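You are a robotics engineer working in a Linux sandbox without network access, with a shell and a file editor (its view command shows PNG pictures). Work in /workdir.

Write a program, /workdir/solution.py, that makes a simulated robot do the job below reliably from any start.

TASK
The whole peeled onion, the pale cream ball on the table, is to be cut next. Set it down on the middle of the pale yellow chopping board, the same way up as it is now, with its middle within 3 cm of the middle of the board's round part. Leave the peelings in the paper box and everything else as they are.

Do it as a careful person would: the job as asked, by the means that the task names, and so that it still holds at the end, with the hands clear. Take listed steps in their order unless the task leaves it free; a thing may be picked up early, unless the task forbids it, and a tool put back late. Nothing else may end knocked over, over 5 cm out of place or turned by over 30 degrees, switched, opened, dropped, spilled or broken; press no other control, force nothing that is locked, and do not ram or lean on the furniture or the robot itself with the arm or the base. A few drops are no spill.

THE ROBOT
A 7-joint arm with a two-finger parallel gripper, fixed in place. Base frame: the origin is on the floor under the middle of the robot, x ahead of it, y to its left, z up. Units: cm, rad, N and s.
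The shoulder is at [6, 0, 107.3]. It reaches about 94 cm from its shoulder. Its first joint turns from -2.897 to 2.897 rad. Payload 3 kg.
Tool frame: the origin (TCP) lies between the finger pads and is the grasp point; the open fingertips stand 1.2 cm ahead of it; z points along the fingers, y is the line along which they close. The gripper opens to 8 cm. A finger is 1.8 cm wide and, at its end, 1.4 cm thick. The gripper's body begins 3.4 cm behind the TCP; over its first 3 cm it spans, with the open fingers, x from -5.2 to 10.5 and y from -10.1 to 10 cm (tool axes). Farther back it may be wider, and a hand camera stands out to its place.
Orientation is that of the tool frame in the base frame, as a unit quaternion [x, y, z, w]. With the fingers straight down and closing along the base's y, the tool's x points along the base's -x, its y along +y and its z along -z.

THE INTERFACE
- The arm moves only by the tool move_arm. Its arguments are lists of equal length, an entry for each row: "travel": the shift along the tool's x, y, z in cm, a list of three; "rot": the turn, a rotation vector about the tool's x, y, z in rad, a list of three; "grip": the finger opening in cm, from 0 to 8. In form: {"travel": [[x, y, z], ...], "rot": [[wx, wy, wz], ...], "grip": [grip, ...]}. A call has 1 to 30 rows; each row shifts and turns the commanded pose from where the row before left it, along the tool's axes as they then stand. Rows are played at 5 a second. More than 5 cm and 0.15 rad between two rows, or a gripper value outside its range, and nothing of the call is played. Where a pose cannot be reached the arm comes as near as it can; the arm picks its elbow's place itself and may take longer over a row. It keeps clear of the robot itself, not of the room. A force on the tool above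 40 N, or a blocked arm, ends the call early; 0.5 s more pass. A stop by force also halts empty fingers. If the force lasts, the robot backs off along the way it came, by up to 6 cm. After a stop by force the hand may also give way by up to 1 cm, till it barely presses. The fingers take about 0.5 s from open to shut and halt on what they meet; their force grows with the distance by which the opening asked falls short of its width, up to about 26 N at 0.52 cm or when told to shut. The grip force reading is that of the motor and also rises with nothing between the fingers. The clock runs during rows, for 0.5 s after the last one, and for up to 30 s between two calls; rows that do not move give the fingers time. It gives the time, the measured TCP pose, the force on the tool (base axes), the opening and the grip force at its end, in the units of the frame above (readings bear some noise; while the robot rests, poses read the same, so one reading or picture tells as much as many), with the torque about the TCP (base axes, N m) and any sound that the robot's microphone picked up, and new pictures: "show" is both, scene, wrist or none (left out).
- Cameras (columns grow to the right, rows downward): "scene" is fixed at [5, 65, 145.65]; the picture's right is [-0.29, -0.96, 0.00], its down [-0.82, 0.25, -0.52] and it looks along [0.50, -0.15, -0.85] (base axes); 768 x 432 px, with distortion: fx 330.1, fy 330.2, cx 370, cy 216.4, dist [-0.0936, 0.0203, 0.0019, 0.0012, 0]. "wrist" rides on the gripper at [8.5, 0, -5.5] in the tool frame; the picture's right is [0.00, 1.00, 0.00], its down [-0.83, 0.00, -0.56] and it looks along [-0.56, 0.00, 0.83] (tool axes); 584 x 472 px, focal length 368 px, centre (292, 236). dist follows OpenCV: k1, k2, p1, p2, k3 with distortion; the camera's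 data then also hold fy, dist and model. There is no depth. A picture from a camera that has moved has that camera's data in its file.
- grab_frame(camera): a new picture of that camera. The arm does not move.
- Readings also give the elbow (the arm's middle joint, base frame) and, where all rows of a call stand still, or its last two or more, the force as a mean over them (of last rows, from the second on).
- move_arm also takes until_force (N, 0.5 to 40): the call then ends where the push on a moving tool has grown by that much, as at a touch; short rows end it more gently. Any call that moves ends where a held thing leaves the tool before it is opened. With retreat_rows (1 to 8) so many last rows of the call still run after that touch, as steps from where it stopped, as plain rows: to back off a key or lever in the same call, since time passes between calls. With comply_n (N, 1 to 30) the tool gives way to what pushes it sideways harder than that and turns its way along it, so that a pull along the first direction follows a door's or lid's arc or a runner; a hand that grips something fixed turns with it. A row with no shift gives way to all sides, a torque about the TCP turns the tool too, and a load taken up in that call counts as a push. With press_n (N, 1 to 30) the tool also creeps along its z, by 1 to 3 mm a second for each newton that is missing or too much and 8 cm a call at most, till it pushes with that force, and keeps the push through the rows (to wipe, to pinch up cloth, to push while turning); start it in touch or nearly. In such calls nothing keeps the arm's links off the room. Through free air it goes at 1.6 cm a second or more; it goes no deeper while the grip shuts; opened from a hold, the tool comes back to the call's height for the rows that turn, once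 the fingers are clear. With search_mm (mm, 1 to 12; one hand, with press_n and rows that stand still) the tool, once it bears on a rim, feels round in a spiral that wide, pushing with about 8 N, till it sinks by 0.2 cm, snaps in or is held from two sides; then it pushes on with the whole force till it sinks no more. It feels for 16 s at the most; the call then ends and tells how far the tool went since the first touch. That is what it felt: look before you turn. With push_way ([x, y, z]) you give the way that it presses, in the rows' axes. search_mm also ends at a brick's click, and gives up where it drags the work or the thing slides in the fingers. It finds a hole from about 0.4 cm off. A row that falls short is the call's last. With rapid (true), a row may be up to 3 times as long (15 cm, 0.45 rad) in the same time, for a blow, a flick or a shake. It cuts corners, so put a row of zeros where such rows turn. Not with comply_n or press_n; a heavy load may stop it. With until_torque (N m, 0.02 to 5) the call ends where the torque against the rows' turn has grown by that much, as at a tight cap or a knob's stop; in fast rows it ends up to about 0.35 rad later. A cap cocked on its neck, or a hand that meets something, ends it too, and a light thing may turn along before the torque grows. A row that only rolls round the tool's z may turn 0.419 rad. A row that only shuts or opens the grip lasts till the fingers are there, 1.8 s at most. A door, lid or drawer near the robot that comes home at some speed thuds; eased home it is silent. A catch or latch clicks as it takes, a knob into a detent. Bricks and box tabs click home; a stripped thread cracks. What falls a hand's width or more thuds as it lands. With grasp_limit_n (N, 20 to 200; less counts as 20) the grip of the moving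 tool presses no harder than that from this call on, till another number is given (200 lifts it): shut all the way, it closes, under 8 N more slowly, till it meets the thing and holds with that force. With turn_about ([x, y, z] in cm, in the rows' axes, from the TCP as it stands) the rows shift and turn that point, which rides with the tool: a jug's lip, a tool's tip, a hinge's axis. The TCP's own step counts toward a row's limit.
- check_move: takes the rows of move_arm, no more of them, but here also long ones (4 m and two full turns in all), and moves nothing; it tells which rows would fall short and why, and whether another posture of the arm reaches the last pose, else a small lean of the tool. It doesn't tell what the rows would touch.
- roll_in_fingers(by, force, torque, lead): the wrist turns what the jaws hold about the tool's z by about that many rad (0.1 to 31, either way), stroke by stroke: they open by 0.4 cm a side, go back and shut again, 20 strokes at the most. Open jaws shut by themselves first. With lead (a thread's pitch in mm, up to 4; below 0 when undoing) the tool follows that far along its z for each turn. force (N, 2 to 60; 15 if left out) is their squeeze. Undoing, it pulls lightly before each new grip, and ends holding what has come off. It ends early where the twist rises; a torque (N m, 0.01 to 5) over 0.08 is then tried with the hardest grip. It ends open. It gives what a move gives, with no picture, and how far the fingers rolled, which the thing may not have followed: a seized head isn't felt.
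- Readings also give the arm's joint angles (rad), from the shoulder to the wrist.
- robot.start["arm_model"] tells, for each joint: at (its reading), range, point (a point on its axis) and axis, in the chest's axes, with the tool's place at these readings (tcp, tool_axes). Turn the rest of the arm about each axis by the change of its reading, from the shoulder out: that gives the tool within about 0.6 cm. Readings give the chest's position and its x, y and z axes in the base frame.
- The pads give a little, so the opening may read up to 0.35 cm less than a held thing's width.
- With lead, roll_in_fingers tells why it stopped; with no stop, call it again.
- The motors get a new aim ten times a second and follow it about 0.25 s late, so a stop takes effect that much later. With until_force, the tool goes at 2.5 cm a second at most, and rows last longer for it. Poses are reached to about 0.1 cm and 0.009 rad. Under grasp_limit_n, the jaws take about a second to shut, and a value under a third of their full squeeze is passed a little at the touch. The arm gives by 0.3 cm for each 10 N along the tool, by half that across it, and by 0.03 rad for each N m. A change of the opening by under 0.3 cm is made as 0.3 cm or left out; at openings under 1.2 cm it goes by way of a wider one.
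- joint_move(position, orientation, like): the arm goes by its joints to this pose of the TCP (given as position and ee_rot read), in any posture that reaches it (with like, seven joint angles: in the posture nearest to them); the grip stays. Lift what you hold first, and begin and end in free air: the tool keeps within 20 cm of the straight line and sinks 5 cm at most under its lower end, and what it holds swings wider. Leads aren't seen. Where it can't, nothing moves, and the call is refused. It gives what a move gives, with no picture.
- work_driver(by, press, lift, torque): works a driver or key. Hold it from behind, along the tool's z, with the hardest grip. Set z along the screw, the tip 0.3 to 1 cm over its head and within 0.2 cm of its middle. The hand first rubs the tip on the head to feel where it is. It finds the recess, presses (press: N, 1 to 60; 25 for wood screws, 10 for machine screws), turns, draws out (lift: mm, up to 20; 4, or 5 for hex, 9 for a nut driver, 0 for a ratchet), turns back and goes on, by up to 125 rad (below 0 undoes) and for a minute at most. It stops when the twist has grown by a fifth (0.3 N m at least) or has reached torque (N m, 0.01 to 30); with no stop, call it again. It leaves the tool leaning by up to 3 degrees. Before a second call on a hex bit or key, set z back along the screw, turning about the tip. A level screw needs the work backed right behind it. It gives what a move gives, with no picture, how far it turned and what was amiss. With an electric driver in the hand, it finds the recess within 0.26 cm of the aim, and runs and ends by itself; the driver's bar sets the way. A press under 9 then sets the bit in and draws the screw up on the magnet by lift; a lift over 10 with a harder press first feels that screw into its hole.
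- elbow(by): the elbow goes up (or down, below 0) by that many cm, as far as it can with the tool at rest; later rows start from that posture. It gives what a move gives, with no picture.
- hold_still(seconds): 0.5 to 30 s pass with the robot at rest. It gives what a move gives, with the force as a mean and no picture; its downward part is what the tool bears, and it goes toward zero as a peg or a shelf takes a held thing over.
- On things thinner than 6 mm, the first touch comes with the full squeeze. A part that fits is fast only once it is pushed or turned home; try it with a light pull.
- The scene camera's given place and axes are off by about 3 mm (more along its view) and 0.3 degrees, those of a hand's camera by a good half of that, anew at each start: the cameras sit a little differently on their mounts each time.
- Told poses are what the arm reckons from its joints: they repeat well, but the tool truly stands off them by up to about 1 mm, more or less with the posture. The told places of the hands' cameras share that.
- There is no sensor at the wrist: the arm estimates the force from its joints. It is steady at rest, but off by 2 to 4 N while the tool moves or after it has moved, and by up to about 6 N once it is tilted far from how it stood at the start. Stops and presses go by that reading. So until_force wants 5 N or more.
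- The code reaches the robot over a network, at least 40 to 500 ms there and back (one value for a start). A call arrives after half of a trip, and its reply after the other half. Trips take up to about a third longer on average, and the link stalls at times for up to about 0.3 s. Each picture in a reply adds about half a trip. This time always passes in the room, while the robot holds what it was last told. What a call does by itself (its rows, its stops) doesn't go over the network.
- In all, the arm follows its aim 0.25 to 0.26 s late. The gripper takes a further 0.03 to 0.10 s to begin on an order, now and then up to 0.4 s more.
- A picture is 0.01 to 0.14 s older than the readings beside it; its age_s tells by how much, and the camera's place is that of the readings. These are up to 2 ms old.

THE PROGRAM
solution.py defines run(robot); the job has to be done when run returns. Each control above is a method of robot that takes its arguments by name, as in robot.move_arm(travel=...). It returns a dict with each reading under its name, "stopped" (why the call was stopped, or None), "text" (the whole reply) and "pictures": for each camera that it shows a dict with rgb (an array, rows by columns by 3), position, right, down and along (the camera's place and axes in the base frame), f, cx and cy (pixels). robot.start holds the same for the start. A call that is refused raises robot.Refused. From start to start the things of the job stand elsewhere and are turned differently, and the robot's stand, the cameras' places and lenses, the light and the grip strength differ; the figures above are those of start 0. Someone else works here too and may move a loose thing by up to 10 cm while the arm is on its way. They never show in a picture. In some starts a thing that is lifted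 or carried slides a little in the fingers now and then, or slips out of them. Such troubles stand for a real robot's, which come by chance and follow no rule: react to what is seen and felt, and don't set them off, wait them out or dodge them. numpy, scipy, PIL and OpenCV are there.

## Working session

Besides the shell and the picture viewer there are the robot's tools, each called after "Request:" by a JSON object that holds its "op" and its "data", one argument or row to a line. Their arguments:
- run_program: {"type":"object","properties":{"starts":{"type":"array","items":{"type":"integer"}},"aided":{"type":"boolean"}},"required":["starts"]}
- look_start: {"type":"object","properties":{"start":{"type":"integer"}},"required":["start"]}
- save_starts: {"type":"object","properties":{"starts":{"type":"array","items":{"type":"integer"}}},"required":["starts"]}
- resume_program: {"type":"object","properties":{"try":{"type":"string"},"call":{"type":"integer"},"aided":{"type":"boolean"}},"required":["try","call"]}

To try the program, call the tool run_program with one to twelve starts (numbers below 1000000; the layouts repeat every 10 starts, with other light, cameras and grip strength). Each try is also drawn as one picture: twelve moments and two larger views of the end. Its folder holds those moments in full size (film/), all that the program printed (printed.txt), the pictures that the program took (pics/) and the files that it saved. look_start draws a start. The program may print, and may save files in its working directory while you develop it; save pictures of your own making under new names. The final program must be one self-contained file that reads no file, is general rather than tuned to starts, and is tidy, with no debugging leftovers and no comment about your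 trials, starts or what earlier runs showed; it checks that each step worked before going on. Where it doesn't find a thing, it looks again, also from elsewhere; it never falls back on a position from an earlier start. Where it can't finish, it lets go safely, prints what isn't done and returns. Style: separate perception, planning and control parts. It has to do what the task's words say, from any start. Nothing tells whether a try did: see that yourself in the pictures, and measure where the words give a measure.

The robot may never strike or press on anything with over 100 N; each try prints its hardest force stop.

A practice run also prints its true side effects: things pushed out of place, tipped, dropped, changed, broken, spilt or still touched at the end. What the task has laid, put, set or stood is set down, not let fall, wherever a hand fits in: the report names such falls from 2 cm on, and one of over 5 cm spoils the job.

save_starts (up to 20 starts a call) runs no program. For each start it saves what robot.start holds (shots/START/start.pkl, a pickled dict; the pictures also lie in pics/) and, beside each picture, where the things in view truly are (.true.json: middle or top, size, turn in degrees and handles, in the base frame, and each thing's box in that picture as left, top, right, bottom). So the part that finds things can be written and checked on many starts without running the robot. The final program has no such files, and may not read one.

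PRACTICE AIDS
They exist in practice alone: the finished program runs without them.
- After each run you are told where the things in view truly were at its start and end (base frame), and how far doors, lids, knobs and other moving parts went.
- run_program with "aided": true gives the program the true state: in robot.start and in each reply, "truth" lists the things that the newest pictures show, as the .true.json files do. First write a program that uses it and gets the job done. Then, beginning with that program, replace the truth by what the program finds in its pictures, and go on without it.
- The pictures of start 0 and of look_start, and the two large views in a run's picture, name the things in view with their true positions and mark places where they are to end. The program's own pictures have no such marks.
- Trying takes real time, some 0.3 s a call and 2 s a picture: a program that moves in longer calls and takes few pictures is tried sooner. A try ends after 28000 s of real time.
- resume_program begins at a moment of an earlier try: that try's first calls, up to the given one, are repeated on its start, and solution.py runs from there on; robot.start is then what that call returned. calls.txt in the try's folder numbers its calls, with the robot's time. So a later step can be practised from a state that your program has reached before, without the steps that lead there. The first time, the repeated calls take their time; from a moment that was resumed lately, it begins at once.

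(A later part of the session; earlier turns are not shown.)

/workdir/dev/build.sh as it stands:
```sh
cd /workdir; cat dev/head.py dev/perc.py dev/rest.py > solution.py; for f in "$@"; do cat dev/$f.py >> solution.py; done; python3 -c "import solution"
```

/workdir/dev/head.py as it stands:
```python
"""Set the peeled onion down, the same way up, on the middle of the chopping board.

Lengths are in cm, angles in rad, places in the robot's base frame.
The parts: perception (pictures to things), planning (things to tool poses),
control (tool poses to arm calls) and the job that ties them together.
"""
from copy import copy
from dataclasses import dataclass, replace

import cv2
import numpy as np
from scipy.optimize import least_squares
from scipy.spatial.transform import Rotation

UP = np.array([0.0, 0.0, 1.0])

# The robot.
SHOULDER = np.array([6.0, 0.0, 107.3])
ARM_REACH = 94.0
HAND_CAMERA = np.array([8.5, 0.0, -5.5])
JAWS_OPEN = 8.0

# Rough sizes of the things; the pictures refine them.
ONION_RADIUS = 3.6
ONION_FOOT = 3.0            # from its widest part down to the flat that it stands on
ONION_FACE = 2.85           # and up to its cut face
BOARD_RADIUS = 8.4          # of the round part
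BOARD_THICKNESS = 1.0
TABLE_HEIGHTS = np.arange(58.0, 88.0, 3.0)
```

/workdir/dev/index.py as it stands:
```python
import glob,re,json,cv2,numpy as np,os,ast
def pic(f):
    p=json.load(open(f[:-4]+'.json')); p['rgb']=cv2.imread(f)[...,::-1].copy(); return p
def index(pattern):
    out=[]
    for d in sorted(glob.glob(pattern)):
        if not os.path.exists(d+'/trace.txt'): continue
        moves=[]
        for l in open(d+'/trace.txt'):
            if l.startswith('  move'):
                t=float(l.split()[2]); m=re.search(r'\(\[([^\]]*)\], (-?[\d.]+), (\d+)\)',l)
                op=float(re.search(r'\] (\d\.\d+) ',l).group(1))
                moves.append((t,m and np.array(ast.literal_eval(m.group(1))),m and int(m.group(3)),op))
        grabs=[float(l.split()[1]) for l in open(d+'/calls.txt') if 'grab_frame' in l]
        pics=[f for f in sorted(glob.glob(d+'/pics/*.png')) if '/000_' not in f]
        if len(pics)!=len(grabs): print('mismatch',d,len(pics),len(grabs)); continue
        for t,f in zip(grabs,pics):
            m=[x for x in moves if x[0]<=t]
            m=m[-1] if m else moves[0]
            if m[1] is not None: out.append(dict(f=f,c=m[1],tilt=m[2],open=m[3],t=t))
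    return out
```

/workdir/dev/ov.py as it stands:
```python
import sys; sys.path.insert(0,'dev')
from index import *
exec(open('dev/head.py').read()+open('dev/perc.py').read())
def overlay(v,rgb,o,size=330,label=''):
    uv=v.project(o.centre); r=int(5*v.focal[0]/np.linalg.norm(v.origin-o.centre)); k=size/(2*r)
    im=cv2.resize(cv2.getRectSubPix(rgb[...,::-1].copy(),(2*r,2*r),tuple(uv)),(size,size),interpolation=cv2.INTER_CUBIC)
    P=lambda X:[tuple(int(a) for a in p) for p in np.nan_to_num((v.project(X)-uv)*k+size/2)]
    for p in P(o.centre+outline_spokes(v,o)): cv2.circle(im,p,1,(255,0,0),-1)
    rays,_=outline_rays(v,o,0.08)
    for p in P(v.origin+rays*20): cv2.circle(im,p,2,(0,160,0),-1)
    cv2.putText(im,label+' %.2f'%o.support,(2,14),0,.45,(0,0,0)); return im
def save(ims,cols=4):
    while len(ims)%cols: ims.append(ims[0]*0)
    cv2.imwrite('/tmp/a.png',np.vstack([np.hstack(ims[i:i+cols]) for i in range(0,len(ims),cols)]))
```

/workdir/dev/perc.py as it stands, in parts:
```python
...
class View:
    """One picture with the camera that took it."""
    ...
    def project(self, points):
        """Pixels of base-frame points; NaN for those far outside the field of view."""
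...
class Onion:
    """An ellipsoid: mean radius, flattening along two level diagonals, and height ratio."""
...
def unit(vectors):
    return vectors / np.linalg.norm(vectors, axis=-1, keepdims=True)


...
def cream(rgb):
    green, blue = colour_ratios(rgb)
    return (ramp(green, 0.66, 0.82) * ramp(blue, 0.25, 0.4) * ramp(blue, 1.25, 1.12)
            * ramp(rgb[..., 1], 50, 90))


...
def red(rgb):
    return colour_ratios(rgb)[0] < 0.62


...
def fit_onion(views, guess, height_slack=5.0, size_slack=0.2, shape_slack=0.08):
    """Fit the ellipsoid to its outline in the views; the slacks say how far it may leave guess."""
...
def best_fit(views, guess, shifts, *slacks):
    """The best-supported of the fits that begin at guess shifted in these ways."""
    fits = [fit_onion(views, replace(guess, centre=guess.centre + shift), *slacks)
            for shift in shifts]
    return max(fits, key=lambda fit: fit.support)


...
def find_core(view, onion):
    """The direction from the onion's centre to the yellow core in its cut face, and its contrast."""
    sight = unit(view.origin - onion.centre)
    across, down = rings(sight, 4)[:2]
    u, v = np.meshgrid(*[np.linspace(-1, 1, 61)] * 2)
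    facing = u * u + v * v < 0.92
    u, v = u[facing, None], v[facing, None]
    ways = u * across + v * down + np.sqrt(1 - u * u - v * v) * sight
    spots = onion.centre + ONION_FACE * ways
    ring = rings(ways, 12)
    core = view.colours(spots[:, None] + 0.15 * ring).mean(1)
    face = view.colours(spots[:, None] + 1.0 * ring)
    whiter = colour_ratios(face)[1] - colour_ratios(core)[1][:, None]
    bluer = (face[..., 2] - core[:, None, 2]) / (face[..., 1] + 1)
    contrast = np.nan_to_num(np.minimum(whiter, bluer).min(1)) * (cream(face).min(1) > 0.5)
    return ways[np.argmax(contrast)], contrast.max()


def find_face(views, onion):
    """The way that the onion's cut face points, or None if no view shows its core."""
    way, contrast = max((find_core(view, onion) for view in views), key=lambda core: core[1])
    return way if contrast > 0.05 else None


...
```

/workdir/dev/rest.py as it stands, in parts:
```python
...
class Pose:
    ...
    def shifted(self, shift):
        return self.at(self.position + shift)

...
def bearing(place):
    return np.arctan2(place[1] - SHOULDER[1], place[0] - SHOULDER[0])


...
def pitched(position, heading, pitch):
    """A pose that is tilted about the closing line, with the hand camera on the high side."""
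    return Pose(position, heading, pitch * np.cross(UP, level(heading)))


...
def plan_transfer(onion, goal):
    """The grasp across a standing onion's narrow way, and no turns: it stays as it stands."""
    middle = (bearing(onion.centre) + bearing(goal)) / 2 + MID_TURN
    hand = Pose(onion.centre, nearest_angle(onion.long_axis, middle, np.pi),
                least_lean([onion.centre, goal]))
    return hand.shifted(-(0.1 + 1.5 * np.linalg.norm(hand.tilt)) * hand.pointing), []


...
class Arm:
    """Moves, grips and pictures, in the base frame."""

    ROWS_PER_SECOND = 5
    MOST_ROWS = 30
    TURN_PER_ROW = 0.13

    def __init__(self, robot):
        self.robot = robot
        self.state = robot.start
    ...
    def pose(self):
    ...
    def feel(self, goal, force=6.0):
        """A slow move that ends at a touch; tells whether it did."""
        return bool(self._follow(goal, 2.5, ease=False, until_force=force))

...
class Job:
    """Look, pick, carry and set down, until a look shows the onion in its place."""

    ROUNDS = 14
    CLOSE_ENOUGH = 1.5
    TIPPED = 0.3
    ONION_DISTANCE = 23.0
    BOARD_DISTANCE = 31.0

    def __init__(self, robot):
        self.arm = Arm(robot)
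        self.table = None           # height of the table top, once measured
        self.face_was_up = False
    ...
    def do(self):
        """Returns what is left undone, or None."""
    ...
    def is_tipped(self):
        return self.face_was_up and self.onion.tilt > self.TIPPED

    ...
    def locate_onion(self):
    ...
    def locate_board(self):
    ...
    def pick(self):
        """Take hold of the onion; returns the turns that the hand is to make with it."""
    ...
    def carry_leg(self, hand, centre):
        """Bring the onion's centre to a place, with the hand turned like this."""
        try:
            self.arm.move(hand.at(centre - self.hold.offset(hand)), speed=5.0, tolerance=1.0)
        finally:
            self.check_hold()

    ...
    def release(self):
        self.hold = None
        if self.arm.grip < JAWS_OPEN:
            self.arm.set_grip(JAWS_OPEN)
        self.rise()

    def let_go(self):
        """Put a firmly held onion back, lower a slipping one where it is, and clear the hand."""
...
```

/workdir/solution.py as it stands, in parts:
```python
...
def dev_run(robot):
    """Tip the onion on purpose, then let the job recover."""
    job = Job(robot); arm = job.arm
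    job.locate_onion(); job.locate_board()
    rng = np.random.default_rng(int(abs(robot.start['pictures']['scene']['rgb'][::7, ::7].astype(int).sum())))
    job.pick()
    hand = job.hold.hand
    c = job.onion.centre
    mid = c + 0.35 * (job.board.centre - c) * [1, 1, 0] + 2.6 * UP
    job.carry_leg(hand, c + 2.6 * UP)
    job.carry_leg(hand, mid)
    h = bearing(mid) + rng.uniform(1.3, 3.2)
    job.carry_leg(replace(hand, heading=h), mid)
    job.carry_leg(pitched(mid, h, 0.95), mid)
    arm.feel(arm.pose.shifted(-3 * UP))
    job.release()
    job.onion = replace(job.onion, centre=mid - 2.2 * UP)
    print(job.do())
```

```bash
cd /workdir; cat > dev/show.sh <<'E'
# compact trace: show.sh run [from-time]
sed -E 's/, \(\[[^]]*\], -1[0-9.]*, None\)//; s/np.float64//g; s/  +/ /g' runs/$1/trace.txt | awk -v t=${2:-0} '$1=="move" && $3>=t {on=1} on' | grep -v -E "^slide (-?0\.[01]|0\.0)" | cut -c1-170
E
sh dev/show.sh 006_start30 30; for s in 34 39; do echo; sh dev/show.sh 006_start$s | grep -E "measure|refit|t0\.[4-9]"; done
```

```text
 move 10 30.5 [32.94, 60.31, 77.88] h2.69 t0.95 [-0.2, -0.3, -1.5] 6.91 40.6 [([33.1, 60.1, 77.3], 129.0, 54)]
 move 7 32.5 [32.99, 60.32, 75.99] h2.69 t0.95 [-1.4, -1.1, 0.1] 6.91 41.4 in row 6: the force on the tool [([33.2, 60.1, 75.4], 129.0, 54)]
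 move 3 33.9 [32.99, 60.32, 76.0] h2.69 t0.95 [-0.7, -0.2, 0.8] 7.99 0.0 [([33.0, 59.7, 75.4], 128.0, 56)]
 move 11 36.7 [22.68, 65.3, 84.18] h2.69 t0.95 [-0.2, -0.7, -0.7] 7.99 0.2 [([32.8, 59.8, 75.4], 128.0, 60)]
 move 14 40.1 [30.8, 66.28, 90.75] h1.95 t0.31 [-0.8, 0.1, 0.3] 7.99 0.2 [([32.8, 59.8, 75.4], 128.0, 60)]
 move 6 42.6 [34.61, 55.48, 88.1] h1.95 t0.29 [-0.4, 1.1, -0.8] 7.99 0.1 [([32.8, 59.8, 75.4], 128.0, 60)]
 move 25 48.5 [35.89, 67.6, 85.4] h4.35 t0.29 [-1.4, 0.4, -0.1] 7.99 0.1 [([32.8, 59.8, 75.4], 128.0, 60)]
measure_onion [32.93 59.75 75.4 ] r3.65 w7.20 ax-36 sup1.00 tilt57 [-0.72 0.42 0.55]
 move 17 52.8 [25.18, 69.28, 95.49] h2.91 t0.30 [-0.4, 0.2, -0.7] 7.99 0.1 [([32.8, 59.8, 75.4], 128.0, 60)]
locate_board [24.06 69.58 73.2 ] r8.65 seen0.98
 move 30 59.5 [32.78, 59.87, 82.15] h-0.50 t0.00 [-0.6, 1.2, -0.1] 7.99 0.2 [([32.8, 59.8, 75.4], 128.0, 60)]
 move 1 60.3 [32.97, 59.74, 81.92] h-0.54 t0.00 [0.3, 0.6, -0.1] 7.99 0.1 [([32.8, 59.8, 75.4], 128.0, 60)]
refit_onion [32.61 60.02 75.4 ] sup0.74 rel [-0.36 0.28 -6.52]
 move 3 61.6 [32.93, 59.76, 82.07] h-0.53 t0.01 [-1.2, 0.1, -0.2] 7.99 0.1 [([32.8, 59.8, 75.4], 128.0, 60)]
refit_onion [32.6 59.99 75.4 ] sup0.72 rel [-0.33 0.23 -6.67]
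 move 13 65.0 [32.92, 59.92, 75.96] h-0.53 t0.00 [-0.9, 0.6, -0.5] 7.99 0.0 [([32.8, 59.8, 75.4], 128.0, 60)]
refit_onion [32.6 60.07 75.4 ] sup0.98 rel [-0.32 0.15 -0.56]
 move 3 66.5 [32.93, 59.89, 75.93] h-0.53 t0.00 [-0.3, 0.4, -0.2] 6.89 36.5 [([32.9, 59.9, 75.4], 127.0, 60)]
refit_onion [32.64 60.14 75.4 ] sup0.94 rel [-0.29 0.25 -0.53]
 move 5 68.3 [32.96, 59.88, 78.11] h-0.53 t0.00 [0.2, 0.4, -1.6] 6.89 37.3 [([32.9, 59.9, 77.6], 127.0, 60)]
 move 30 75.0 [32.39, 59.92, 78.15] h3.15 t0.00 [-0.6, 1.4, -2.1] 6.89 36.6 [([32.7, 59.9, 77.6], -22.0, 60)]
 move 8 77.4 [32.39, 59.9, 78.13] h4.05 t0.00 [-1.8, 1.2, -1.0] 6.89 36.7 [([32.6, 60.0, 77.6], 30.0, 60)]
 move 9 79.9 [32.12, 59.68, 77.75] h4.05 t0.80 [-1.6, 0.0, -1.8] 6.89 36.0 [([32.4, 59.9, 77.5], 40.0, 15)]
 move 5 81.6 [30.4, 61.54, 77.64] h4.05 t0.80 [0.4, -0.2, -2.1] 6.89 36.7 [([30.7, 61.8, 77.4], 40.0, 15)]
 move 6 83.5 [28.38, 63.88, 77.72] h4.05 t0.80 [-0.4, -0.1, -2.8] 6.89 37.1 [([28.7, 64.1, 77.4], 40.0, 15)]
 move 10 86.3 [23.65, 69.06, 77.62] h4.05 t0.80 [0.4, -0.7, -1.7] 6.89 36.1 [([24.0, 69.4, 77.0], 40.0, 15)]
board_is_below (True, array([24.06, 69.58, 73.2 ]))
 move 6 88.0 [23.67, 69.1, 76.92] h4.05 t0.80 [-2.3, -0.6, 0.4] 6.89 36.0 in row 3: the force on the tool [([24.0, 69.4, 76.2], 40.0, 15)]
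 move 5 89.0 [23.66, 69.1, 76.92] h4.05 t0.80 [-1.3, -1.3, 1.1] 6.89 35.8 in row 2: the force on the tool [([24.0, 69.4, 76.2], 40.0, 15)]
 move 3 90.2 [23.66, 69.1, 76.92] h4.05 t0.80 [-0.8, -0.4, -0.2] 7.99 0.1 [([23.2, 68.4, 75.9], 45.0, 0)]
 move 9 92.6 [19.07, 63.21, 84.24] h4.05 t0.80 [0.6, -1.0, -0.4] 7.99 0.1 [([23.2, 68.4, 75.9], 45.0, 0)]
 move 17 96.6 [17.77, 70.93, 91.4] h2.91 t0.29 [-1.1, -1.9, -3.1] 7.99 0.0 [([23.2, 68.4, 75.9], 45.0, 0)]
 move 6 99.2 [28.05, 67.34, 88.91] h2.92 t0.30 [-1.5, 1.9, 1.2] 7.99 0.0 [([23.2, 68.4, 75.9], 45.0, 0)]
measure_onion [23.56 68.33 76.25] r3.65 w7.11 ax59 sup1.00 tilt3 [0.05 0.02 1. ]
 move 5 101.0 [25.16, 69.36, 95.53] h2.92 t0.30 [-2.3, -0.5, -1.2] 7.99 0.2 [([23.2, 68.4, 75.9], 45.0, 0)]
locate_board [24.06 69.58 73.2 ] r8.65 seen0.80

measure_onion [26.87 49.08 74.7 ] r3.70 w7.14 ax33 sup1.00 tilt3 [-0.04 -0.04 1. ]
refit_onion [26.99 49.03 74.7 ] sup0.86 rel [ 0.02 -0.01 -6.14]
refit_onion [27.04 49.05 74.7 ] sup0.89 rel [ 0.18 0.06 -6. ]
refit_onion [27.19 49.22 74.7 ] sup0.83 rel [ 0.31 0.28 -0.2 ]
refit_onion [27.24 49.14 74.7 ] sup0.91 rel [ 0.36 0.22 -0.21]
 move 10 37.9 [24.57, 57.41, 77.79] h3.83 t0.95 [1.7, -1.2, -2.4] 6.89 35.4 [([24.5, 57.3, 77.6], 18.0, 54)]
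 move 7 39.8 [24.59, 57.41, 75.82] h3.83 t0.95 [1.6, -1.4, -1.0] 6.89 35.6 in row 6: the force on the tool [([24.5, 57.3, 75.7], 18.0, 54)]
 move 3 41.2 [24.59, 57.41, 75.82] h3.83 t0.95 [1.8, -0.7, -1.6] 7.99 0.1 [([26.6, 59.4, 74.9], 29.0, 0)]
 move 11 44.0 [16.15, 50.37, 83.7] h3.83 t0.95 [0.9, -0.3, -1.3] 7.99 0.0 [([26.6, 59.4, 74.9], 29.0, 0)]
measure_onion [26.69 59.43 74.82] r3.69 w7.10 ax43 sup1.00 tilt4 [ 0.07 -0.01 1. ]
refit_onion [26.31 59.26 74.82] sup0.12 rel [-0.37 -0.05 -6.05]
measure_onion [20.1 54.64 74.89] r3.66 w7.10 ax48 sup1.00 tilt6 [ 0.1 -0. 1. ]
refit_onion [20.26 54.67 74.89] sup0.82 rel [ 0.06 0.08 -6.14]
refit_onion [20.27 54.68 74.89] sup0.83 rel [ 0.13 0.1 -6.16]
refit_onion [20.14 54.51 74.89] sup0.93 rel [-0.01 -0.07 0.04]
refit_onion [20.19 54.46 74.89] sup0.93 rel [ 0.04 -0.11 0.03]
measure_onion [20.06 73.26 75.72] r3.68 w7.14 ax45 sup1.00 tilt5 [0.08 0.02 1. ]

measure_onion [31.26 61.01 74.78] r3.64 w7.04 ax-67 sup1.00 tilt2 [-0. 0.03 1. ]
refit_onion [31.16 61.02 74.78] sup1.00 rel [ 0.13 1.64 -6.25]
refit_onion [31.18 61.06 74.78] sup1.00 rel [ 0.37 1.64 -6.24]
refit_onion [31.11 61.09 74.78] sup0.95 rel [-0.03 0.12 -0.49]
refit_onion [31.18 61.13 74.78] sup0.99 rel [ 0.04 0.19 -0.47]
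 move 10 35.1 [26.99, 67.63, 77.84] h3.27 t0.95 [1.6, 2.0, -2.1] 6.98 22.8 [([27.3, 67.7, 77.4], 145.0, 67)]
 move 7 37.1 [27.04, 67.7, 75.92] h3.27 t0.95 [-0.8, -1.3, 0.9] 6.98 22.6 in row 7: the force on the tool [([27.3, 67.7, 75.5], 146.0, 66)]
 move 3 38.5 [26.99, 67.61, 75.93] h3.27 t0.95 [0.5, 0.2, 0.5] 8.0 0.1 [([31.5, 67.6, 74.9], 164.0, 0)]
 move 11 41.3 [16.06, 66.36, 83.75] h3.27 t0.95 [1.5, 0.9, -0.3] 8.0 0.1 [([31.5, 67.6, 74.9], 164.0, 0)]
measure_onion [31.59 67.63 74.6 ] r3.68 w7.11 ax-2 sup1.00 tilt2 [-0.02 -0.03 1. ]
refit_onion [31.45 67.67 74.6 ] sup0.96 rel [ 0.17 1.57 -6.32]
refit_onion [31.4 67.71 74.6 ] sup0.90 rel [ 0.07 1.62 -6.33]
refit_onion [31.46 67.66 74.6 ] sup0.93 rel [-0.15 0.15 -0.38]
refit_onion [31.47 67.64 74.6 ] sup0.97 rel [-0.18 0.05 -0.36]
measure_onion [20.28 80.47 75.84] r3.65 w7.03 ax-7 sup1.00 tilt6 [-0.09 0.05 1. ]
```

View /workdir/runs/006_start39/film.png

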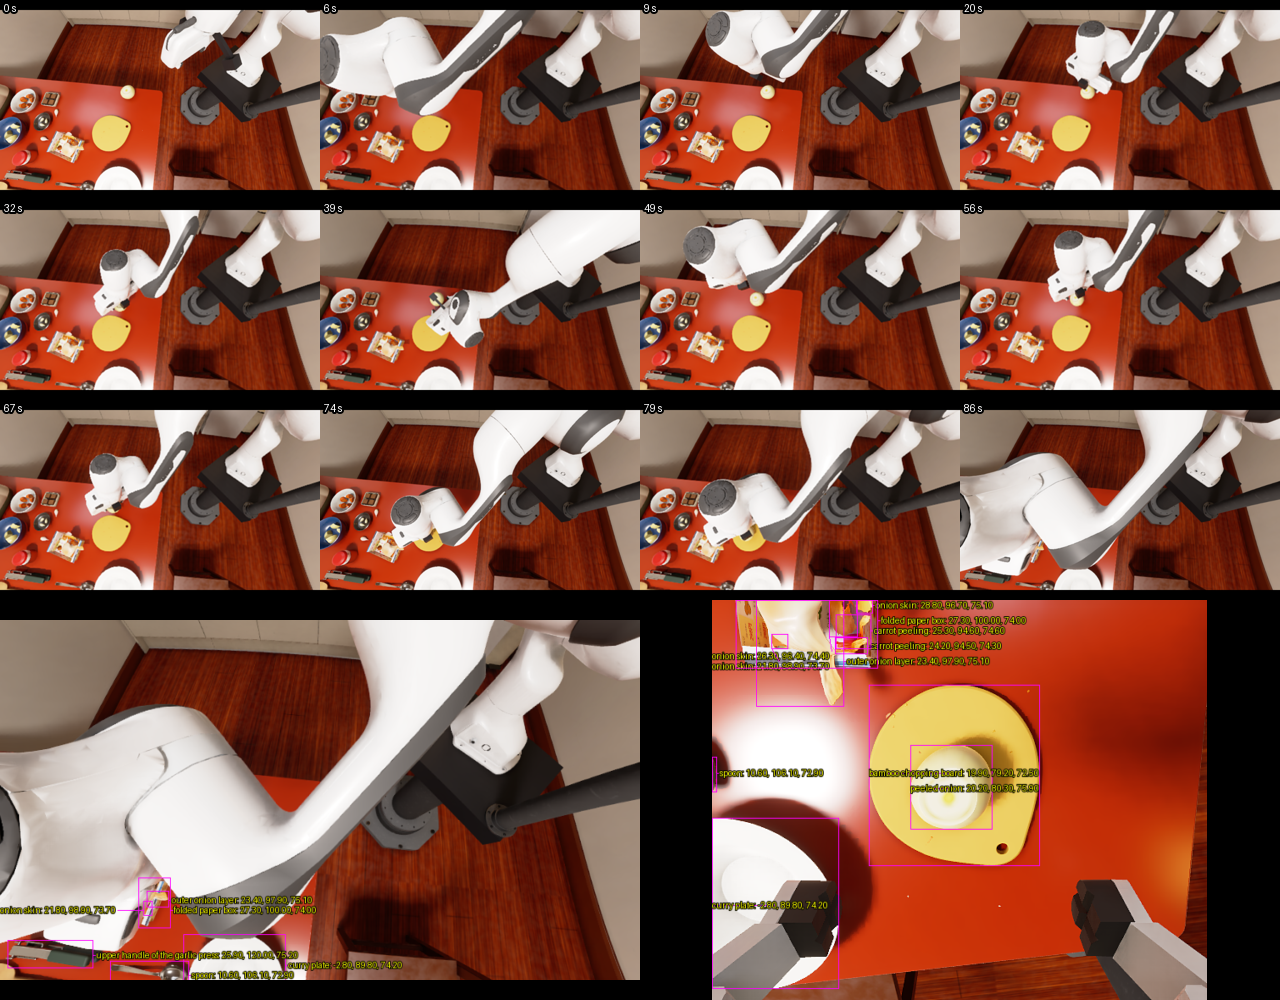

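```bash
cd /workdir; grep -m1 measure runs/006_start30/trace.txt; grep -h -m1 measure runs/005_*/trace.txt | awk '{print $4}' | tr '\n' ' '; sed -i 's/CLOSE_ENOUGH = 1.5/CLOSE_ENOUGH = 1.2/' dev/rest.py; cat > dev/tip.py <<'E'


def dev_run(robot):
    """Tip the onion on purpose, then let the job recover."""
    global plan_transfer
    job = Job(robot); arm = job.arm
    job.locate_onion(); job.locate_board()
    rng = np.random.default_rng(int(abs(robot.start['pictures']['scene']['rgb'][::7, ::7].astype(int).sum())))
    real = plan_transfer
    def odd(onion, goal):
        hand = pitched(onion.centre, bearing(onion.centre) + rng.uniform(-1.2, 1.2), -0.42)
        return hand.shifted(-0.4 * hand.pointing), []
    for _ in range(5):
        try:
            plan_transfer = odd
            job.pick()
            hand = job.hold.hand
            c = job.onion.centre
            way = (c - job.board.centre) * [1, 1, 0]
            mid = np.r_[(job.board.centre + unit(way) * 18.0)[:2], c[2] + 2.6]
            job.carry_leg(hand, c + 2.6 * UP)
            job.carry_leg(hand, mid)
            h = bearing(mid) + rng.uniform(1.5, 3.2)
            job.carry_leg(pitched(mid, h, 0.0), mid)
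            job.carry_leg(pitched(mid, h, 0.98), mid)
            arm.feel(arm.pose.shifted(-3 * UP))
            job.release()
            job.onion = replace(job.onion, centre=mid - 2.2 * UP)
        except Setback as e:
            print('prelude', e); job.let_go()
        job.locate_onion()
        if job.is_tipped(): break
    plan_transfer = real
    print('tipped', np.degrees(job.onion.tilt), arm.state['time_s'])
    print(job.do())
E
sh dev/build.sh trace tip
```

```text
measure_onion [38.06 55.08 75.2 ] r3.67 w7.09 ax-14 sup1.00 tilt5 [-0.09 -0.01  1.  ]
74.94] 74.66] 75.04] 52.56 74.51] 75.08] 74.31] 74.78] 75.29] 75.36] 
```

Request:
{"op": "run_program", "data": {
  "starts": [41,43,44,46,47,48],
  "aided": true
}}

```text
start 41: the program ran to its end; ended at 228 s after 146 calls; force stops 0; side effects: none; picture: runs/007_start41/film.png
truly, at the start (base frame, cm): peeled onion middle [35.9, 61.0, 74.9], turned -152.0 degrees; bamboo chopping board top [16.4, 70.0, 73.0], turned -135.0 degrees
truly, at the end (base frame, cm): peeled onion middle [16.3, 69.8, 75.9], turned 163.0 degrees; bamboo chopping board middle [15.9, 69.2, 72.5], turned -109.0 degrees; carrot peeling middle [20.7, 83.8, 74.3], turned -134.0 degrees; carrot peeling middle [21.8, 84.0, 74.6], turned -131.0 degrees; onion skin middle [22.8, 85.8, 74.4], turned -135.0 degrees; onion skin middle [25.3, 86.1, 75.1], turned -139.0 degrees; outer onion layer middle [19.8, 87.3, 75.1], turned -135.0 degrees; onion skin middle [18.3, 88.3, 73.7], turned -135.0 degrees; folded paper box middle [23.8, 89.4, 74.0], turned -146.0 degrees; curry plate middle [-6.4, 79.2, 74.2], turned -135.0 degrees; spoon middle [7.1, 95.5, 72.9], turned -130.0 degrees
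prelude the onion is no longer where it was
tipped 77.12579506177435 86.2
Setback: the onion slipped in the fingers.
Setback: the onion slipped in the fingers.
The onion stands 0.3 cm from the board's middle.
None

start 43: the program ran to its end; ended at 152 s after 86 calls; force stops 0; side effects: none; picture: runs/007_start43/film.png
truly, at the start (base frame, cm): peeled onion middle [5.6, 52.7, 74.9], turned -52.0 degrees; bamboo chopping board top [12.9, 73.5, 73.0], turned -135.0 degrees; bamboo chopping board middle [12.9, 72.1, 72.5], turned -109.0 degrees; carrot peeling middle [18.3, 87.5, 74.6], turned -131.0 degrees
truly, at the end (base frame, cm): peeled onion middle [13.1, 72.3, 75.9], turned -10.0 degrees; bamboo chopping board middle [12.9, 72.1, 72.5], turned -109.0 degrees; carrot peeling middle [17.1, 87.4, 74.3], turned -134.0 degrees; carrot peeling middle [18.3, 87.5, 74.6], turned -131.0 degrees; onion skin middle [21.8, 89.6, 75.1], turned -139.0 degrees; onion skin middle [19.2, 89.4, 74.4], turned -135.0 degrees; outer onion layer middle [16.3, 90.8, 75.1], turned -135.0 degrees; onion skin middle [14.7, 91.9, 73.7], turned -135.0 degrees; folded paper box middle [20.2, 92.9, 74.0], turned -146.0 degrees; onion end middle [25.5, 93.3, 72.6], turned -115.0 degrees; curry plate middle [-9.9, 82.7, 74.2], turned -135.0 degrees; spoon middle [3.5, 99.0, 72.9], turned -130.0 degrees
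tipped 53.98980272879549 71.9
The onion stands 1.1 cm from the board's middle.
None

start 44: the program ran to its end; ended at 130 s after 101 calls; force stops 0; side effects: none; picture: runs/007_start44/film.png
truly, at the start (base frame, cm): peeled onion middle [26.9, 49.0, 74.9], turned -160.0 degrees; bamboo chopping board top [20.0, 73.5, 73.0], turned -135.0 degrees
truly, at the end (base frame, cm): peeled onion middle [20.1, 72.9, 75.9], turned 142.0 degrees; bamboo chopping board middle [19.9, 72.1, 72.5], turned -109.0 degrees; carrot peeling middle [24.2, 87.4, 74.3], turned -134.0 degrees; carrot peeling middle [25.3, 87.5, 74.6], turned -131.0 degrees; onion skin middle [28.8, 89.6, 75.1], turned -139.0 degrees; onion skin middle [26.3, 89.4, 74.4], turned -135.0 degrees; outer onion layer middle [23.4, 90.8, 75.1], turned -135.0 degrees; onion skin middle [21.8, 91.9, 73.7], turned -135.0 degrees; folded paper box middle [27.3, 92.9, 74.0], turned -146.0 degrees; onion end middle [32.5, 93.3, 72.6], turned -115.0 degrees; curry plate middle [-2.8, 82.7, 74.2], turned -135.0 degrees; spoon middle [10.6, 99.0, 72.9], turned -130.0 degrees; block of curry roux middle [53.7, 90.7, 73.3], turned -135.0 degrees; block of curry roux middle [56.0, 88.4, 73.3], turned -135.0 degrees
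tipped 74.77660909128336 48.8
The onion stands 0.3 cm from the board's middle.
None

start 46: the program ran to its end; ended at 324 s after 191 calls; force stops 0; side effects: none; picture: runs/007_start46/film.png
truly, at the start (base frame, cm): peeled onion middle [17.5, 47.9, 74.9], turned 117.0 degrees; bamboo chopping board top [20.0, 73.5, 73.0], turned -135.0 degrees
truly, at the end (base frame, cm): peeled onion middle [21.0, 72.6, 75.9], turned -60.0 degrees; bamboo chopping board middle [19.9, 72.1, 72.5], turned -109.0 degrees; carrot peeling middle [24.2, 87.4, 74.3], turned -134.0 degrees; carrot peeling middle [25.3, 87.5, 74.6], turned -131.0 degrees; onion skin middle [28.8, 89.6, 75.1], turned -139.0 degrees; onion skin middle [26.3, 89.4, 74.4], turned -135.0 degrees; outer onion layer middle [23.4, 90.8, 75.1], turned -135.0 degrees; onion skin middle [21.8, 91.9, 73.7], turned -135.0 degrees; folded paper box middle [27.3, 92.9, 74.0], turned -146.0 degrees; onion end middle [32.5, 93.3, 72.6], turned -115.0 degrees; curry plate middle [-2.8, 82.7, 74.2], turned -135.0 degrees; onion end middle [29.7, 97.7, 73.2], turned 65.0 degrees; spoon middle [10.6, 99.0, 72.9], turned -130.0 degrees; garlic skin middle [46.5, 92.1, 72.6], turned -125.0 degrees; garlic clove in its skin middle [47.5, 91.4, 72.7], turned -125.0 degrees; garlic skin middle [37.7, 102.0, 72.6], turned -55.0 degrees
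prelude the onion is no longer where it was
prelude the onion slipped in the fingers
prelude the onion slipped in the fingers
tipped 68.28185829546307 182.7
Setback: the onion slipped in the fingers.
Setback: the onion slipped in the fingers.
Setback: the onion slipped in the fingers.
The onion stands 1.0 cm from the board's middle.
None

start 47: the program ran to its end; ended at 143 s after 95 calls; force stops 0; side effects: none; picture: runs/007_start47/film.png
truly, at the start (base frame, cm): peeled onion middle [23.0, 46.4, 74.9], turned 106.0 degrees; bamboo chopping board top [20.0, 73.5, 73.0], turned -135.0 degrees; bamboo chopping board middle [19.9, 72.1, 72.5], turned -109.0 degrees; curry plate middle [-2.8, 82.7, 74.2], turned -135.0 degrees
truly, at the end (base frame, cm): peeled onion middle [20.2, 73.0, 75.9], turned 130.0 degrees; bamboo chopping board middle [19.9, 72.1, 72.5], turned -109.0 degrees; carrot peeling middle [24.2, 87.4, 74.3], turned -134.0 degrees; carrot peeling middle [25.3, 87.5, 74.6], turned -131.0 degrees; onion skin middle [28.8, 89.6, 75.1], turned -139.0 degrees; onion skin middle [26.3, 89.4, 74.4], turned -135.0 degrees; outer onion layer middle [23.4, 90.8, 75.1], turned -135.0 degrees; onion skin middle [21.8, 91.9, 73.7], turned -135.0 degrees; folded paper box middle [27.3, 92.9, 74.0], turned -146.0 degrees; onion end middle [32.5, 93.3, 72.6], turned -115.0 degrees; curry plate middle [-2.8, 82.7, 74.2], turned -135.0 degrees; spoon middle [10.6, 99.0, 72.9], turned -130.0 degrees
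prelude the onion slipped in the fingers
tipped 36.35853485128797 85.5
The onion stands 0.2 cm from the board's middle.
None

start 48: the program ran to its end; ended at 163 s after 110 calls; force stops 0; side effects: none; picture: runs/007_start48/film.png
truly, at the start (base frame, cm): peeled onion middle [31.0, 48.6, 74.9], turned 53.0 degrees; bamboo chopping board top [20.0, 66.5, 73.0], turned -135.0 degrees; bamboo chopping board middle [19.9, 65.0, 72.5], turned -109.0 degrees
truly, at the end (base frame, cm): peeled onion middle [20.0, 65.7, 75.9], turned 121.0 degrees; bamboo chopping board middle [19.9, 65.0, 72.5], turned -109.0 degrees; carrot peeling middle [24.2, 80.3, 74.3], turned -134.0 degrees; carrot peeling middle [25.3, 80.5, 74.6], turned -131.0 degrees; onion skin middle [28.8, 82.6, 75.1], turned -139.0 degrees; onion skin middle [26.3, 82.3, 74.4], turned -135.0 degrees; outer onion layer middle [23.4, 83.7, 75.1], turned -135.0 degrees; onion skin middle [21.8, 84.8, 73.7], turned -135.0 degrees; folded paper box middle [27.3, 85.9, 74.0], turned -146.0 degrees; onion end middle [32.6, 86.2, 72.6], turned -115.0 degrees; curry plate middle [-2.8, 75.7, 74.2], turned -135.0 degrees; spoon middle [10.6, 91.9, 72.9], turned -130.0 degrees
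truly, parts that move: upper handle of the garlic press turns from 0 (shut) to 125 (open) degrees: -0 at the start, -0 to -0 on the way, -0 at the end
prelude the onion is no longer where it was
tipped 75.24126670065819 70.0
The onion stands 0.2 cm from the board's middle.
None
```

```bash
cd /workdir; for s in 41 46 47; do echo == $s; sh dev/show.sh 007_start$s | grep -v -E "locate_board|t0\.(29|30|31) .* (7.99|8.0) " | grep -B4 -E "^let_go" | grep -v -E "^let_go|^--" | sed -E 's/\[[-0-9., ]*\] ([0-9]\.[0-9]+ [0-9.]+)/\1/'; done; for s in 41 43 44 46 47 48; do echo == $s; sh dev/show.sh 007_start$s | grep -B1 measure | sed -E 's/^ move.*\[\(/(/; s/measure_onion//' | grep -v '^--' | paste - - | cut -c1-120; done
```

```text
== 41
measure_onion [35.76 60.93 75.03] r3.66 w7.09 ax42 sup1.00 tilt6 [-0.06 -0.07 1. ]
 move 23 22.9 [33.72, 59.3, 80.88] h0.70 t0.42 8.0 0.0 [([29.7, 55.0, 74.9], -153.0, 0)]
refit_onion [35.1 61.06 75.03] sup0.12 rel [ 1.38 1.76 -5.85]
 move 5 24.7 [32.69, 58.47, 84.01] h0.71 t0.42 8.0 0.0 [([29.7, 55.0, 74.9], -153.0, 0)]
slide 0.3
 move 9 148.9 [27.8, 54.66, 76.78] h4.08 t0.01 7.14 39.5 in row 5: the force on the tool [([27.8, 54.7, 75.6], 142.0, 77)]
 move 3 150.1 [27.79, 54.67, 76.78] h4.08 t0.01 8.0 0.1 [([27.5, 54.9, 75.5], 142.0, 77)]
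 move 7 152.1 [27.73, 54.59, 84.04] h4.08 t0.01 8.0 0.2 [([27.5, 55.0, 75.5], 142.0, 78)]
 move 5 182.7 [22.8, 60.69, 77.97] h4.10 t0.80 6.36 7.4 [([23.5, 61.5, 75.4], 151.0, 39)]
slide 0.2
 move 3 185.7 [22.78, 60.67, 78.0] h4.10 t0.80 8.0 0.0 [([23.5, 61.5, 75.4], 150.0, 39)]
 move 8 187.9 [18.98, 55.74, 83.59] h4.10 t0.80 8.0 0.1 [([23.5, 61.5, 75.4], 150.0, 39)]
== 46
measure_onion [17.41 48.15 75.12] r3.67 w7.10 ax-46 sup1.00 tilt4 [-0.01 0.07 1. ]
 move 16 19.2 [18.1, 45.66, 80.85] h1.86 t0.42 8.0 0.1 [([22.7, 53.2, 74.9], 109.0, 0)]
refit_onion [16.44 50.31 75.12] sup0.10 rel [-1.66 4.65 -5.73]
 move 5 21.5 [18.5, 44.32, 84.17] h1.86 t0.42 8.0 0.0 [([22.7, 53.2, 74.9], 109.0, 0)]
 move 5 86.2 [27.24, 57.01, 78.17] h0.55 t0.42 5.92 1.2 [([27.7, 57.2, 74.9], -169.0, 0)]
slide None
 move 3 88.2 [27.26, 57.03, 78.06] h0.55 t0.42 8.0 0.1 [([27.7, 57.2, 74.9], -169.0, 0)]
 move 7 90.4 [24.93, 55.58, 84.15] h0.55 t0.42 8.0 0.1 [([27.7, 57.2, 74.9], -169.0, 0)]
 move 5 111.0 [27.65, 57.26, 78.11] h1.71 t0.42 6.29 0.0 in row 5: the held thing left th [([27.9, 57.6, 74.9], -167.0, 0)]
slide None
 move 3 113.0 [27.64, 57.27, 78.12] h1.71 t0.42 8.0 0.0 [([27.9, 57.6, 74.9], -167.0, 0)]
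 move 7 115.2 [28.04, 54.56, 84.07] h1.70 t0.42 8.0 0.0 [([27.9, 57.6, 74.9], -167.0, 0)]
 move 5 239.5 [25.3, 61.31, 78.09] h4.12 t0.79 5.98 0.1 in row 4: the held thing left th [([24.8, 59.7, 74.9], -61.0, 0)]
slide None
 move 3 241.6 [25.29, 61.32, 78.09] h4.12 t0.79 7.97 0.0 [([24.8, 59.7, 74.9], -61.0, 0)]
 move 8 244.0 [21.85, 56.23, 84.12] h4.12 t0.79 7.97 0.0 [([24.8, 59.7, 74.9], -61.0, 0)]
slide 2.6
 move 9 276.9 [22.36, 66.48, 76.22] h2.31 t0.00 6.88 35.1 in row 5: the force on the tool [([23.5, 65.5, 75.9], -59.0, 3)]
 move 3 278.6 [22.45, 66.45, 76.24] h2.31 t0.00 7.97 0.2 [([23.9, 65.8, 75.9], -60.0, 3)]
 move 7 280.9 [22.41, 66.46, 84.11] h2.31 t0.00 7.97 0.0 [([23.8, 66.0, 75.9], -59.0, 0)]
slide 2.55
 move 9 311.4 [20.44, 72.84, 78.07] h2.40 t0.00 6.6 38.3 in row 2: the force on the tool [([21.0, 72.6, 75.9], -61.0, 0)]
 move 3 313.5 [20.46, 72.84, 78.11] h2.40 t0.00 8.0 0.0 [([21.0, 72.6, 75.9], -60.0, 0)]
 move 6 315.5 [20.47, 72.87, 83.88] h2.40 t0.01 8.0 0.0 [([21.0, 72.6, 75.9], -60.0, 0)]
== 47
 move 26 34.1 [21.59, 54.85, 77.75] h0.46 t0.42 6.4 0.2 in row 1: the held thing left th [([22.4, 55.1, 74.9], 118.0, 0)]
slide None
 move 3 36.0 [21.6, 54.85, 77.76] h0.46 t0.42 8.0 0.1 [([22.4, 55.1, 74.9], 118.0, 0)]
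 move 7 38.2 [19.19, 53.72, 83.72] h0.46 t0.42 8.0 0.0 [([22.4, 55.1, 74.9], 118.0, 0)]
== 41
([35.9, 61.0, 74.9], -152.0, 0)]	 [35.76 60.93 75.03] r3.66 w7.09 ax42 sup1.00 tilt6 [-0.06 -0.07 1. ]
([29.7, 55.0, 74.9], -153.0, 0)]	 [29.57 54.89 75.04] r3.66 w7.08 ax41 sup1.00 tilt6 [-0.07 -0.08 0.99]
([28.4, 55.4, 75.5], -109.0, 78)]	 [28.43 55.28 75.53] r3.50 w6.52 ax59 sup0.81 tilt77 [-0.91 0.34 0.22]
([28.4, 55.4, 75.5], -109.0, 78)]	 [28.4 55.28 75.56] r3.49 w6.51 ax58 sup0.79 tilt78 [-0.93 0.31 0.21]
([27.5, 55.0, 75.5], 142.0, 78)]	 [27.41 54.93 75.42] r3.50 w6.49 ax-48 sup0.81 tilt71 [0.6 0.73 0.32]
([23.5, 61.5, 75.4], 150.0, 39)]	 [23.43 61.63 75.55] r3.58 w6.93 ax-56 sup1.00 tilt34 [0.35 0.44 0.83]
([16.3, 69.8, 75.9], 163.0, 2)]	 [16.31 69.9 76.13] r3.65 w7.02 ax-5 sup1.00 tilt5 [-0.09 0.01 1. ]
== 43
([5.6, 52.7, 74.9], -52.0, 0)]	 [ 5.96 52.63 75.11] r3.67 w7.08 ax-36 sup1.00 tilt6 [ 0.03 -0.09 1. ]
([8.2, 57.6, 75.4], 134.0, 60)]	 [ 8.46 57.67 75.41] r3.66 w6.78 ax-24 sup1.00 tilt54 [-0.64 -0.49 0.59]
([8.2, 57.6, 75.4], 134.0, 60)]	 [ 8.46 57.65 75.44] r3.63 w6.72 ax-26 sup1.00 tilt53 [-0.64 -0.48 0.6 ]
([13.1, 72.3, 75.9], -10.0, 2)]	 [13.48 72.34 76.17] r3.64 w7.05 ax-1 sup1.00 tilt5 [ 0.07 -0.03 1. ]
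== 44
([26.9, 49.0, 74.9], -160.0, 0)]	 [26.86 49.1 75. ] r3.68 w7.14 ax35 sup1.00 tilt4 [-0.03 -0.06 1. ]
([25.6, 55.8, 75.4], -38.0, 77)]	 [25.59 55.88 75.47] r3.52 w6.47 ax-44 sup0.82 tilt75 [-0.45 -0.85 0.26]
([25.6, 55.8, 75.4], -38.0, 77)]	 [25.59 55.86 75.47] r3.52 w6.50 ax-45 sup0.79 tilt72 [-0.41 -0.86 0.31]
([20.2, 73.7, 76.3], 134.0, 41)]	 [20.36 73.96 76.45] r3.65 w6.96 ax-58 sup1.00 tilt36 [0.33 0.48 0.81]
([20.1, 72.9, 75.9], 142.0, 2)]	 [20.1 73.13 76.15] r3.66 w7.03 ax-25 sup1.00 tilt2 [-0.04 0.02 1. ]
== 46
([17.5, 47.9, 74.9], 117.0, 0)]	 [17.41 48.15 75.12] r3.67 w7.10 ax-46 sup1.00 tilt4 [-0.01 0.07 1. ]
([22.7, 53.2, 74.9], 109.0, 0)]	 [22.57 53.36 75.08] r3.68 w7.12 ax-55 sup1.00 tilt5 [0.01 0.09 1. ]
([27.6, 57.2, 74.9], -172.0, 0)]	 [27.37 57.41 75.14] r3.67 w7.11 ax22 sup1.00 tilt5 [ 0. -0.08 1. ]
([27.7, 57.2, 74.9], -169.0, 0)]	 [27.49 57.39 75.17] r3.67 w7.10 ax24 sup1.00 tilt6 [-0.02 -0.1 0.99]
([27.9, 57.6, 74.9], -167.0, 0)]	 [27.64 57.76 75.06] r3.68 w7.14 ax26 sup1.00 tilt3 [-0.02 -0.05 1. ]
([27.5, 57.7, 75.6], 98.0, 79)]	 [27.24 57.85 75.77] r3.52 w6.81 ax-37 sup0.81 tilt68 [-0.6 -0.71 0.37]
([27.5, 57.7, 75.6], 98.0, 79)]	 [27.26 57.84 75.9 ] r3.50 w6.77 ax-37 sup0.81 tilt71 [-0.63 -0.7 0.33]
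([24.8, 59.7, 74.9], -61.0, 0)]	 [24.58 59.69 75.05] r3.69 w7.13 ax-48 sup1.00 tilt4 [ 0.02 -0.06 1. ]
([23.8, 66.0, 75.9], -59.0, 0)]	 [23.58 65.87 76.12] r3.66 w7.05 ax-43 sup1.00 tilt3 [0.05 0. 1. ]
([21.0, 72.6, 75.9], -60.0, 0)]	 [20.71 72.58 76.1 ] r3.67 w7.07 ax-40 sup0.99 tilt4 [ 0.06 -0.03 1. ]
== 47
([23.0, 46.4, 74.9], 106.0, 0)]	 [22.99 46.57 74.73] r3.66 w7.09 ax-58 sup1.00 tilt2 [-0. -0.04 1. ]
([22.4, 55.1, 74.9], 118.0, 0)]	 [22.36 55.25 74.69] r3.66 w7.09 ax-45 sup1.00 tilt3 [-0.04 0.02 1. ]
([26.5, 58.7, 75.3], 164.0, 41)]	 [26.45 58.93 75.07] r3.68 w7.02 ax-23 sup1.00 tilt36 [-0.12 0.58 0.81]
([26.5, 58.7, 75.3], 164.0, 41)]	 [26.42 58.95 75.02] r3.68 w7.04 ax-23 sup1.00 tilt40 [-0.11 0.63 0.77]
([20.2, 73.0, 75.9], 130.0, 2)]	 [20. 73.08 75.86] r3.64 w6.98 ax-31 sup1.00 tilt3 [-0.04 0.05 1. ]
== 48
([31.0, 48.6, 74.9], 53.0, 0)]	 [31.18 48.43 75.17] r3.67 w7.12 ax68 sup1.00 tilt2 [0.02 0.03 1. ]
([35.0, 55.6, 74.9], 53.0, 0)]	 [35.22 55.45 75.15] r3.67 w7.11 ax69 sup1.00 tilt3 [0.05 0.03 1. ]
([35.3, 56.1, 75.4], -60.0, 76)]	 [35.45 56. 75.64] r3.52 w6.52 ax-62 sup0.83 tilt75 [-0.68 -0.68 0.25]
([35.3, 56.1, 75.4], -60.0, 76)]	 [35.44 56.02 75.63] r3.51 w6.48 ax-60 sup0.85 tilt75 [-0.68 -0.68 0.25]
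([20.4, 66.0, 76.3], 110.0, 41)]	 [20.68 65.87 76.57] r3.67 w7.02 ax-77 sup0.99 tilt36 [0.41 0.43 0.81]
([20.0, 65.7, 75.9], 121.0, 2)]	 [20.23 65.57 76.28] r3.65 w7.03 ax-42 sup1.00 tilt4 [-0.05 0.03 1. ]
```

```bash
cd /workdir; cat > /tmp/s.py <<'E'
exec(open('dev/ov.py').read())
ims=[]
for d in index('runs/007*'):
    if 'wrist' in d['f'] and d['tilt']>70 and d['open']>7.9:
        p=pic(d['f']); v=View(p); uv=v.project(d['c']); dist=np.linalg.norm(v.origin-d['c'])
        if not(40<uv[0]<544 and 40<uv[1]<430 and 18<dist<26): continue
        o=best_fit([v],Onion(d['c']),[np.zeros(3)],0.001); w,c=find_core(v,o)
        ims.append(overlay(v,p['rgb'],o,200,label='%s t%.0f c%.2f'%(d['f'][14:16],np.degrees(np.arccos(w[2])),c)))
print(len(ims)); save(ims[:35],7)
E
python3 /tmp/s.py
```

```text
32
```

View /tmp/a.png

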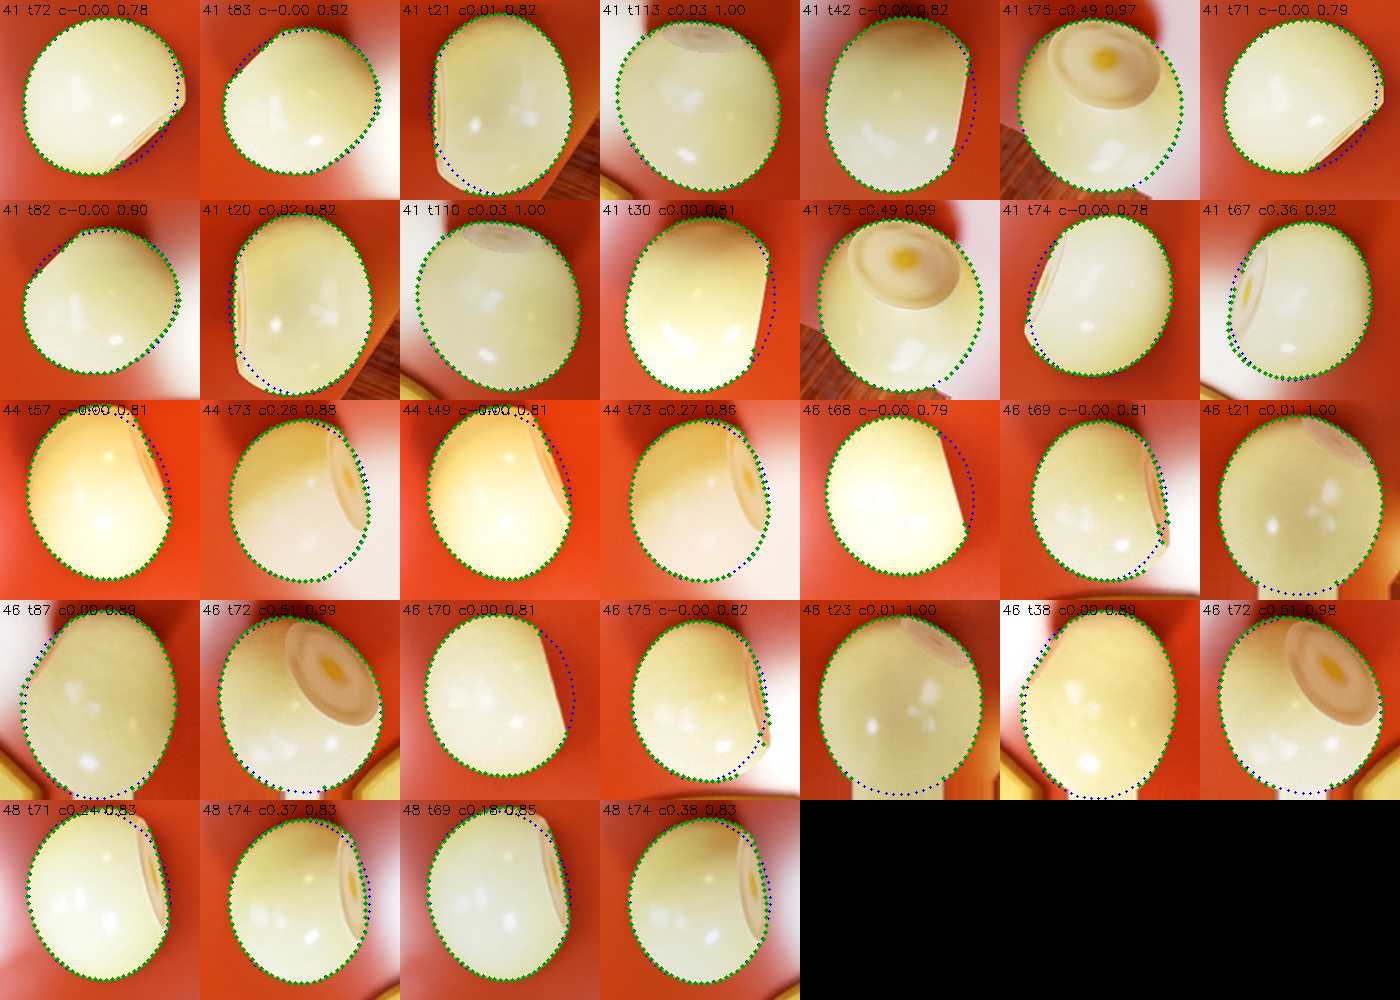

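```bash
cd /workdir; python3 - <<'E'
s=open('dev/perc.py').read()
s=s.replace("* (cream(face).min(1) > 0.5)","* ~red(face).any(1)").replace("contrast > 0.05 else","contrast > 0.09 else")
open('dev/perc.py','w').write(s)
s=open('dev/rest.py').read()
s=s.replace("hand.shifted(-(0.1 + 1.5 * np.linalg.norm(hand.tilt)) * hand.pointing), []","hand.shifted(-(0.1 + np.linalg.norm(hand.tilt)) * hand.pointing), []")
open('dev/rest.py','w').write(s)
E
cat > /tmp/s.py <<'E'
exec(open('dev/ov.py').read())
last={}; rows=[]
for d in index('runs/00[4567]*'):
    if 'wrist' not in d['f'] or d['open']<7.9: continue
    last[d['f'].split('/')[1]]=d
    v=View(pic(d['f'])); uv=v.project(d['c']); dist=np.linalg.norm(v.origin-d['c'])
    if not(40<uv[0]<544 and 40<uv[1]<430 and 18<dist<26): continue
    o=fit_onion([v],Onion(d['c']),0.001); w,c=find_core(v,o)
    rows.append((c,abs(np.degrees(np.arccos(w[2]))-d['tilt']),d['f'],d['tilt']))
print(len(rows),'wrong:',sorted([(round(float(c),2),int(e),f[5:-10],t) for c,e,f,t in rows if e>14],reverse=True)[:6])
out=[]
for r,d in last.items():
    v=View(pic(d['f'])); o=fit_onion([v],Onion(d['c'],3.66),0.001,0.02,0.03)
    out.append('%.2f/%.1f'%(o.support,np.linalg.norm((o.centre-d['c'])[:2])))
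print(*out)
E
python3 /tmp/s.py
```

```text
232 wrong: [(0.03, 34, '007_start41/pics/058', 78), (0.03, 31, '007_start41/pics/073', 78), (0.02, 58, '007_start41/pics/071', 78), (0.01, 57, '007_start46/pics/125', 79), (0.01, 57, '007_start41/pics/056', 78), (0.01, 55, '007_start46/pics/137', 79)]
0.94/0.1 1.00/0.1 0.99/0.1 1.00/0.2 0.74/0.1 0.94/0.2 1.00/0.2 0.82/0.2 1.00/0.2 0.97/0.3 0.99/0.1 0.97/0.3 0.99/0.4 1.00/0.3 1.00/0.4 0.99/0.3 0.94/0.0 0.97/0.4 1.00/0.3 1.00/0.4 0.97/0.3 1.00/0.2
```

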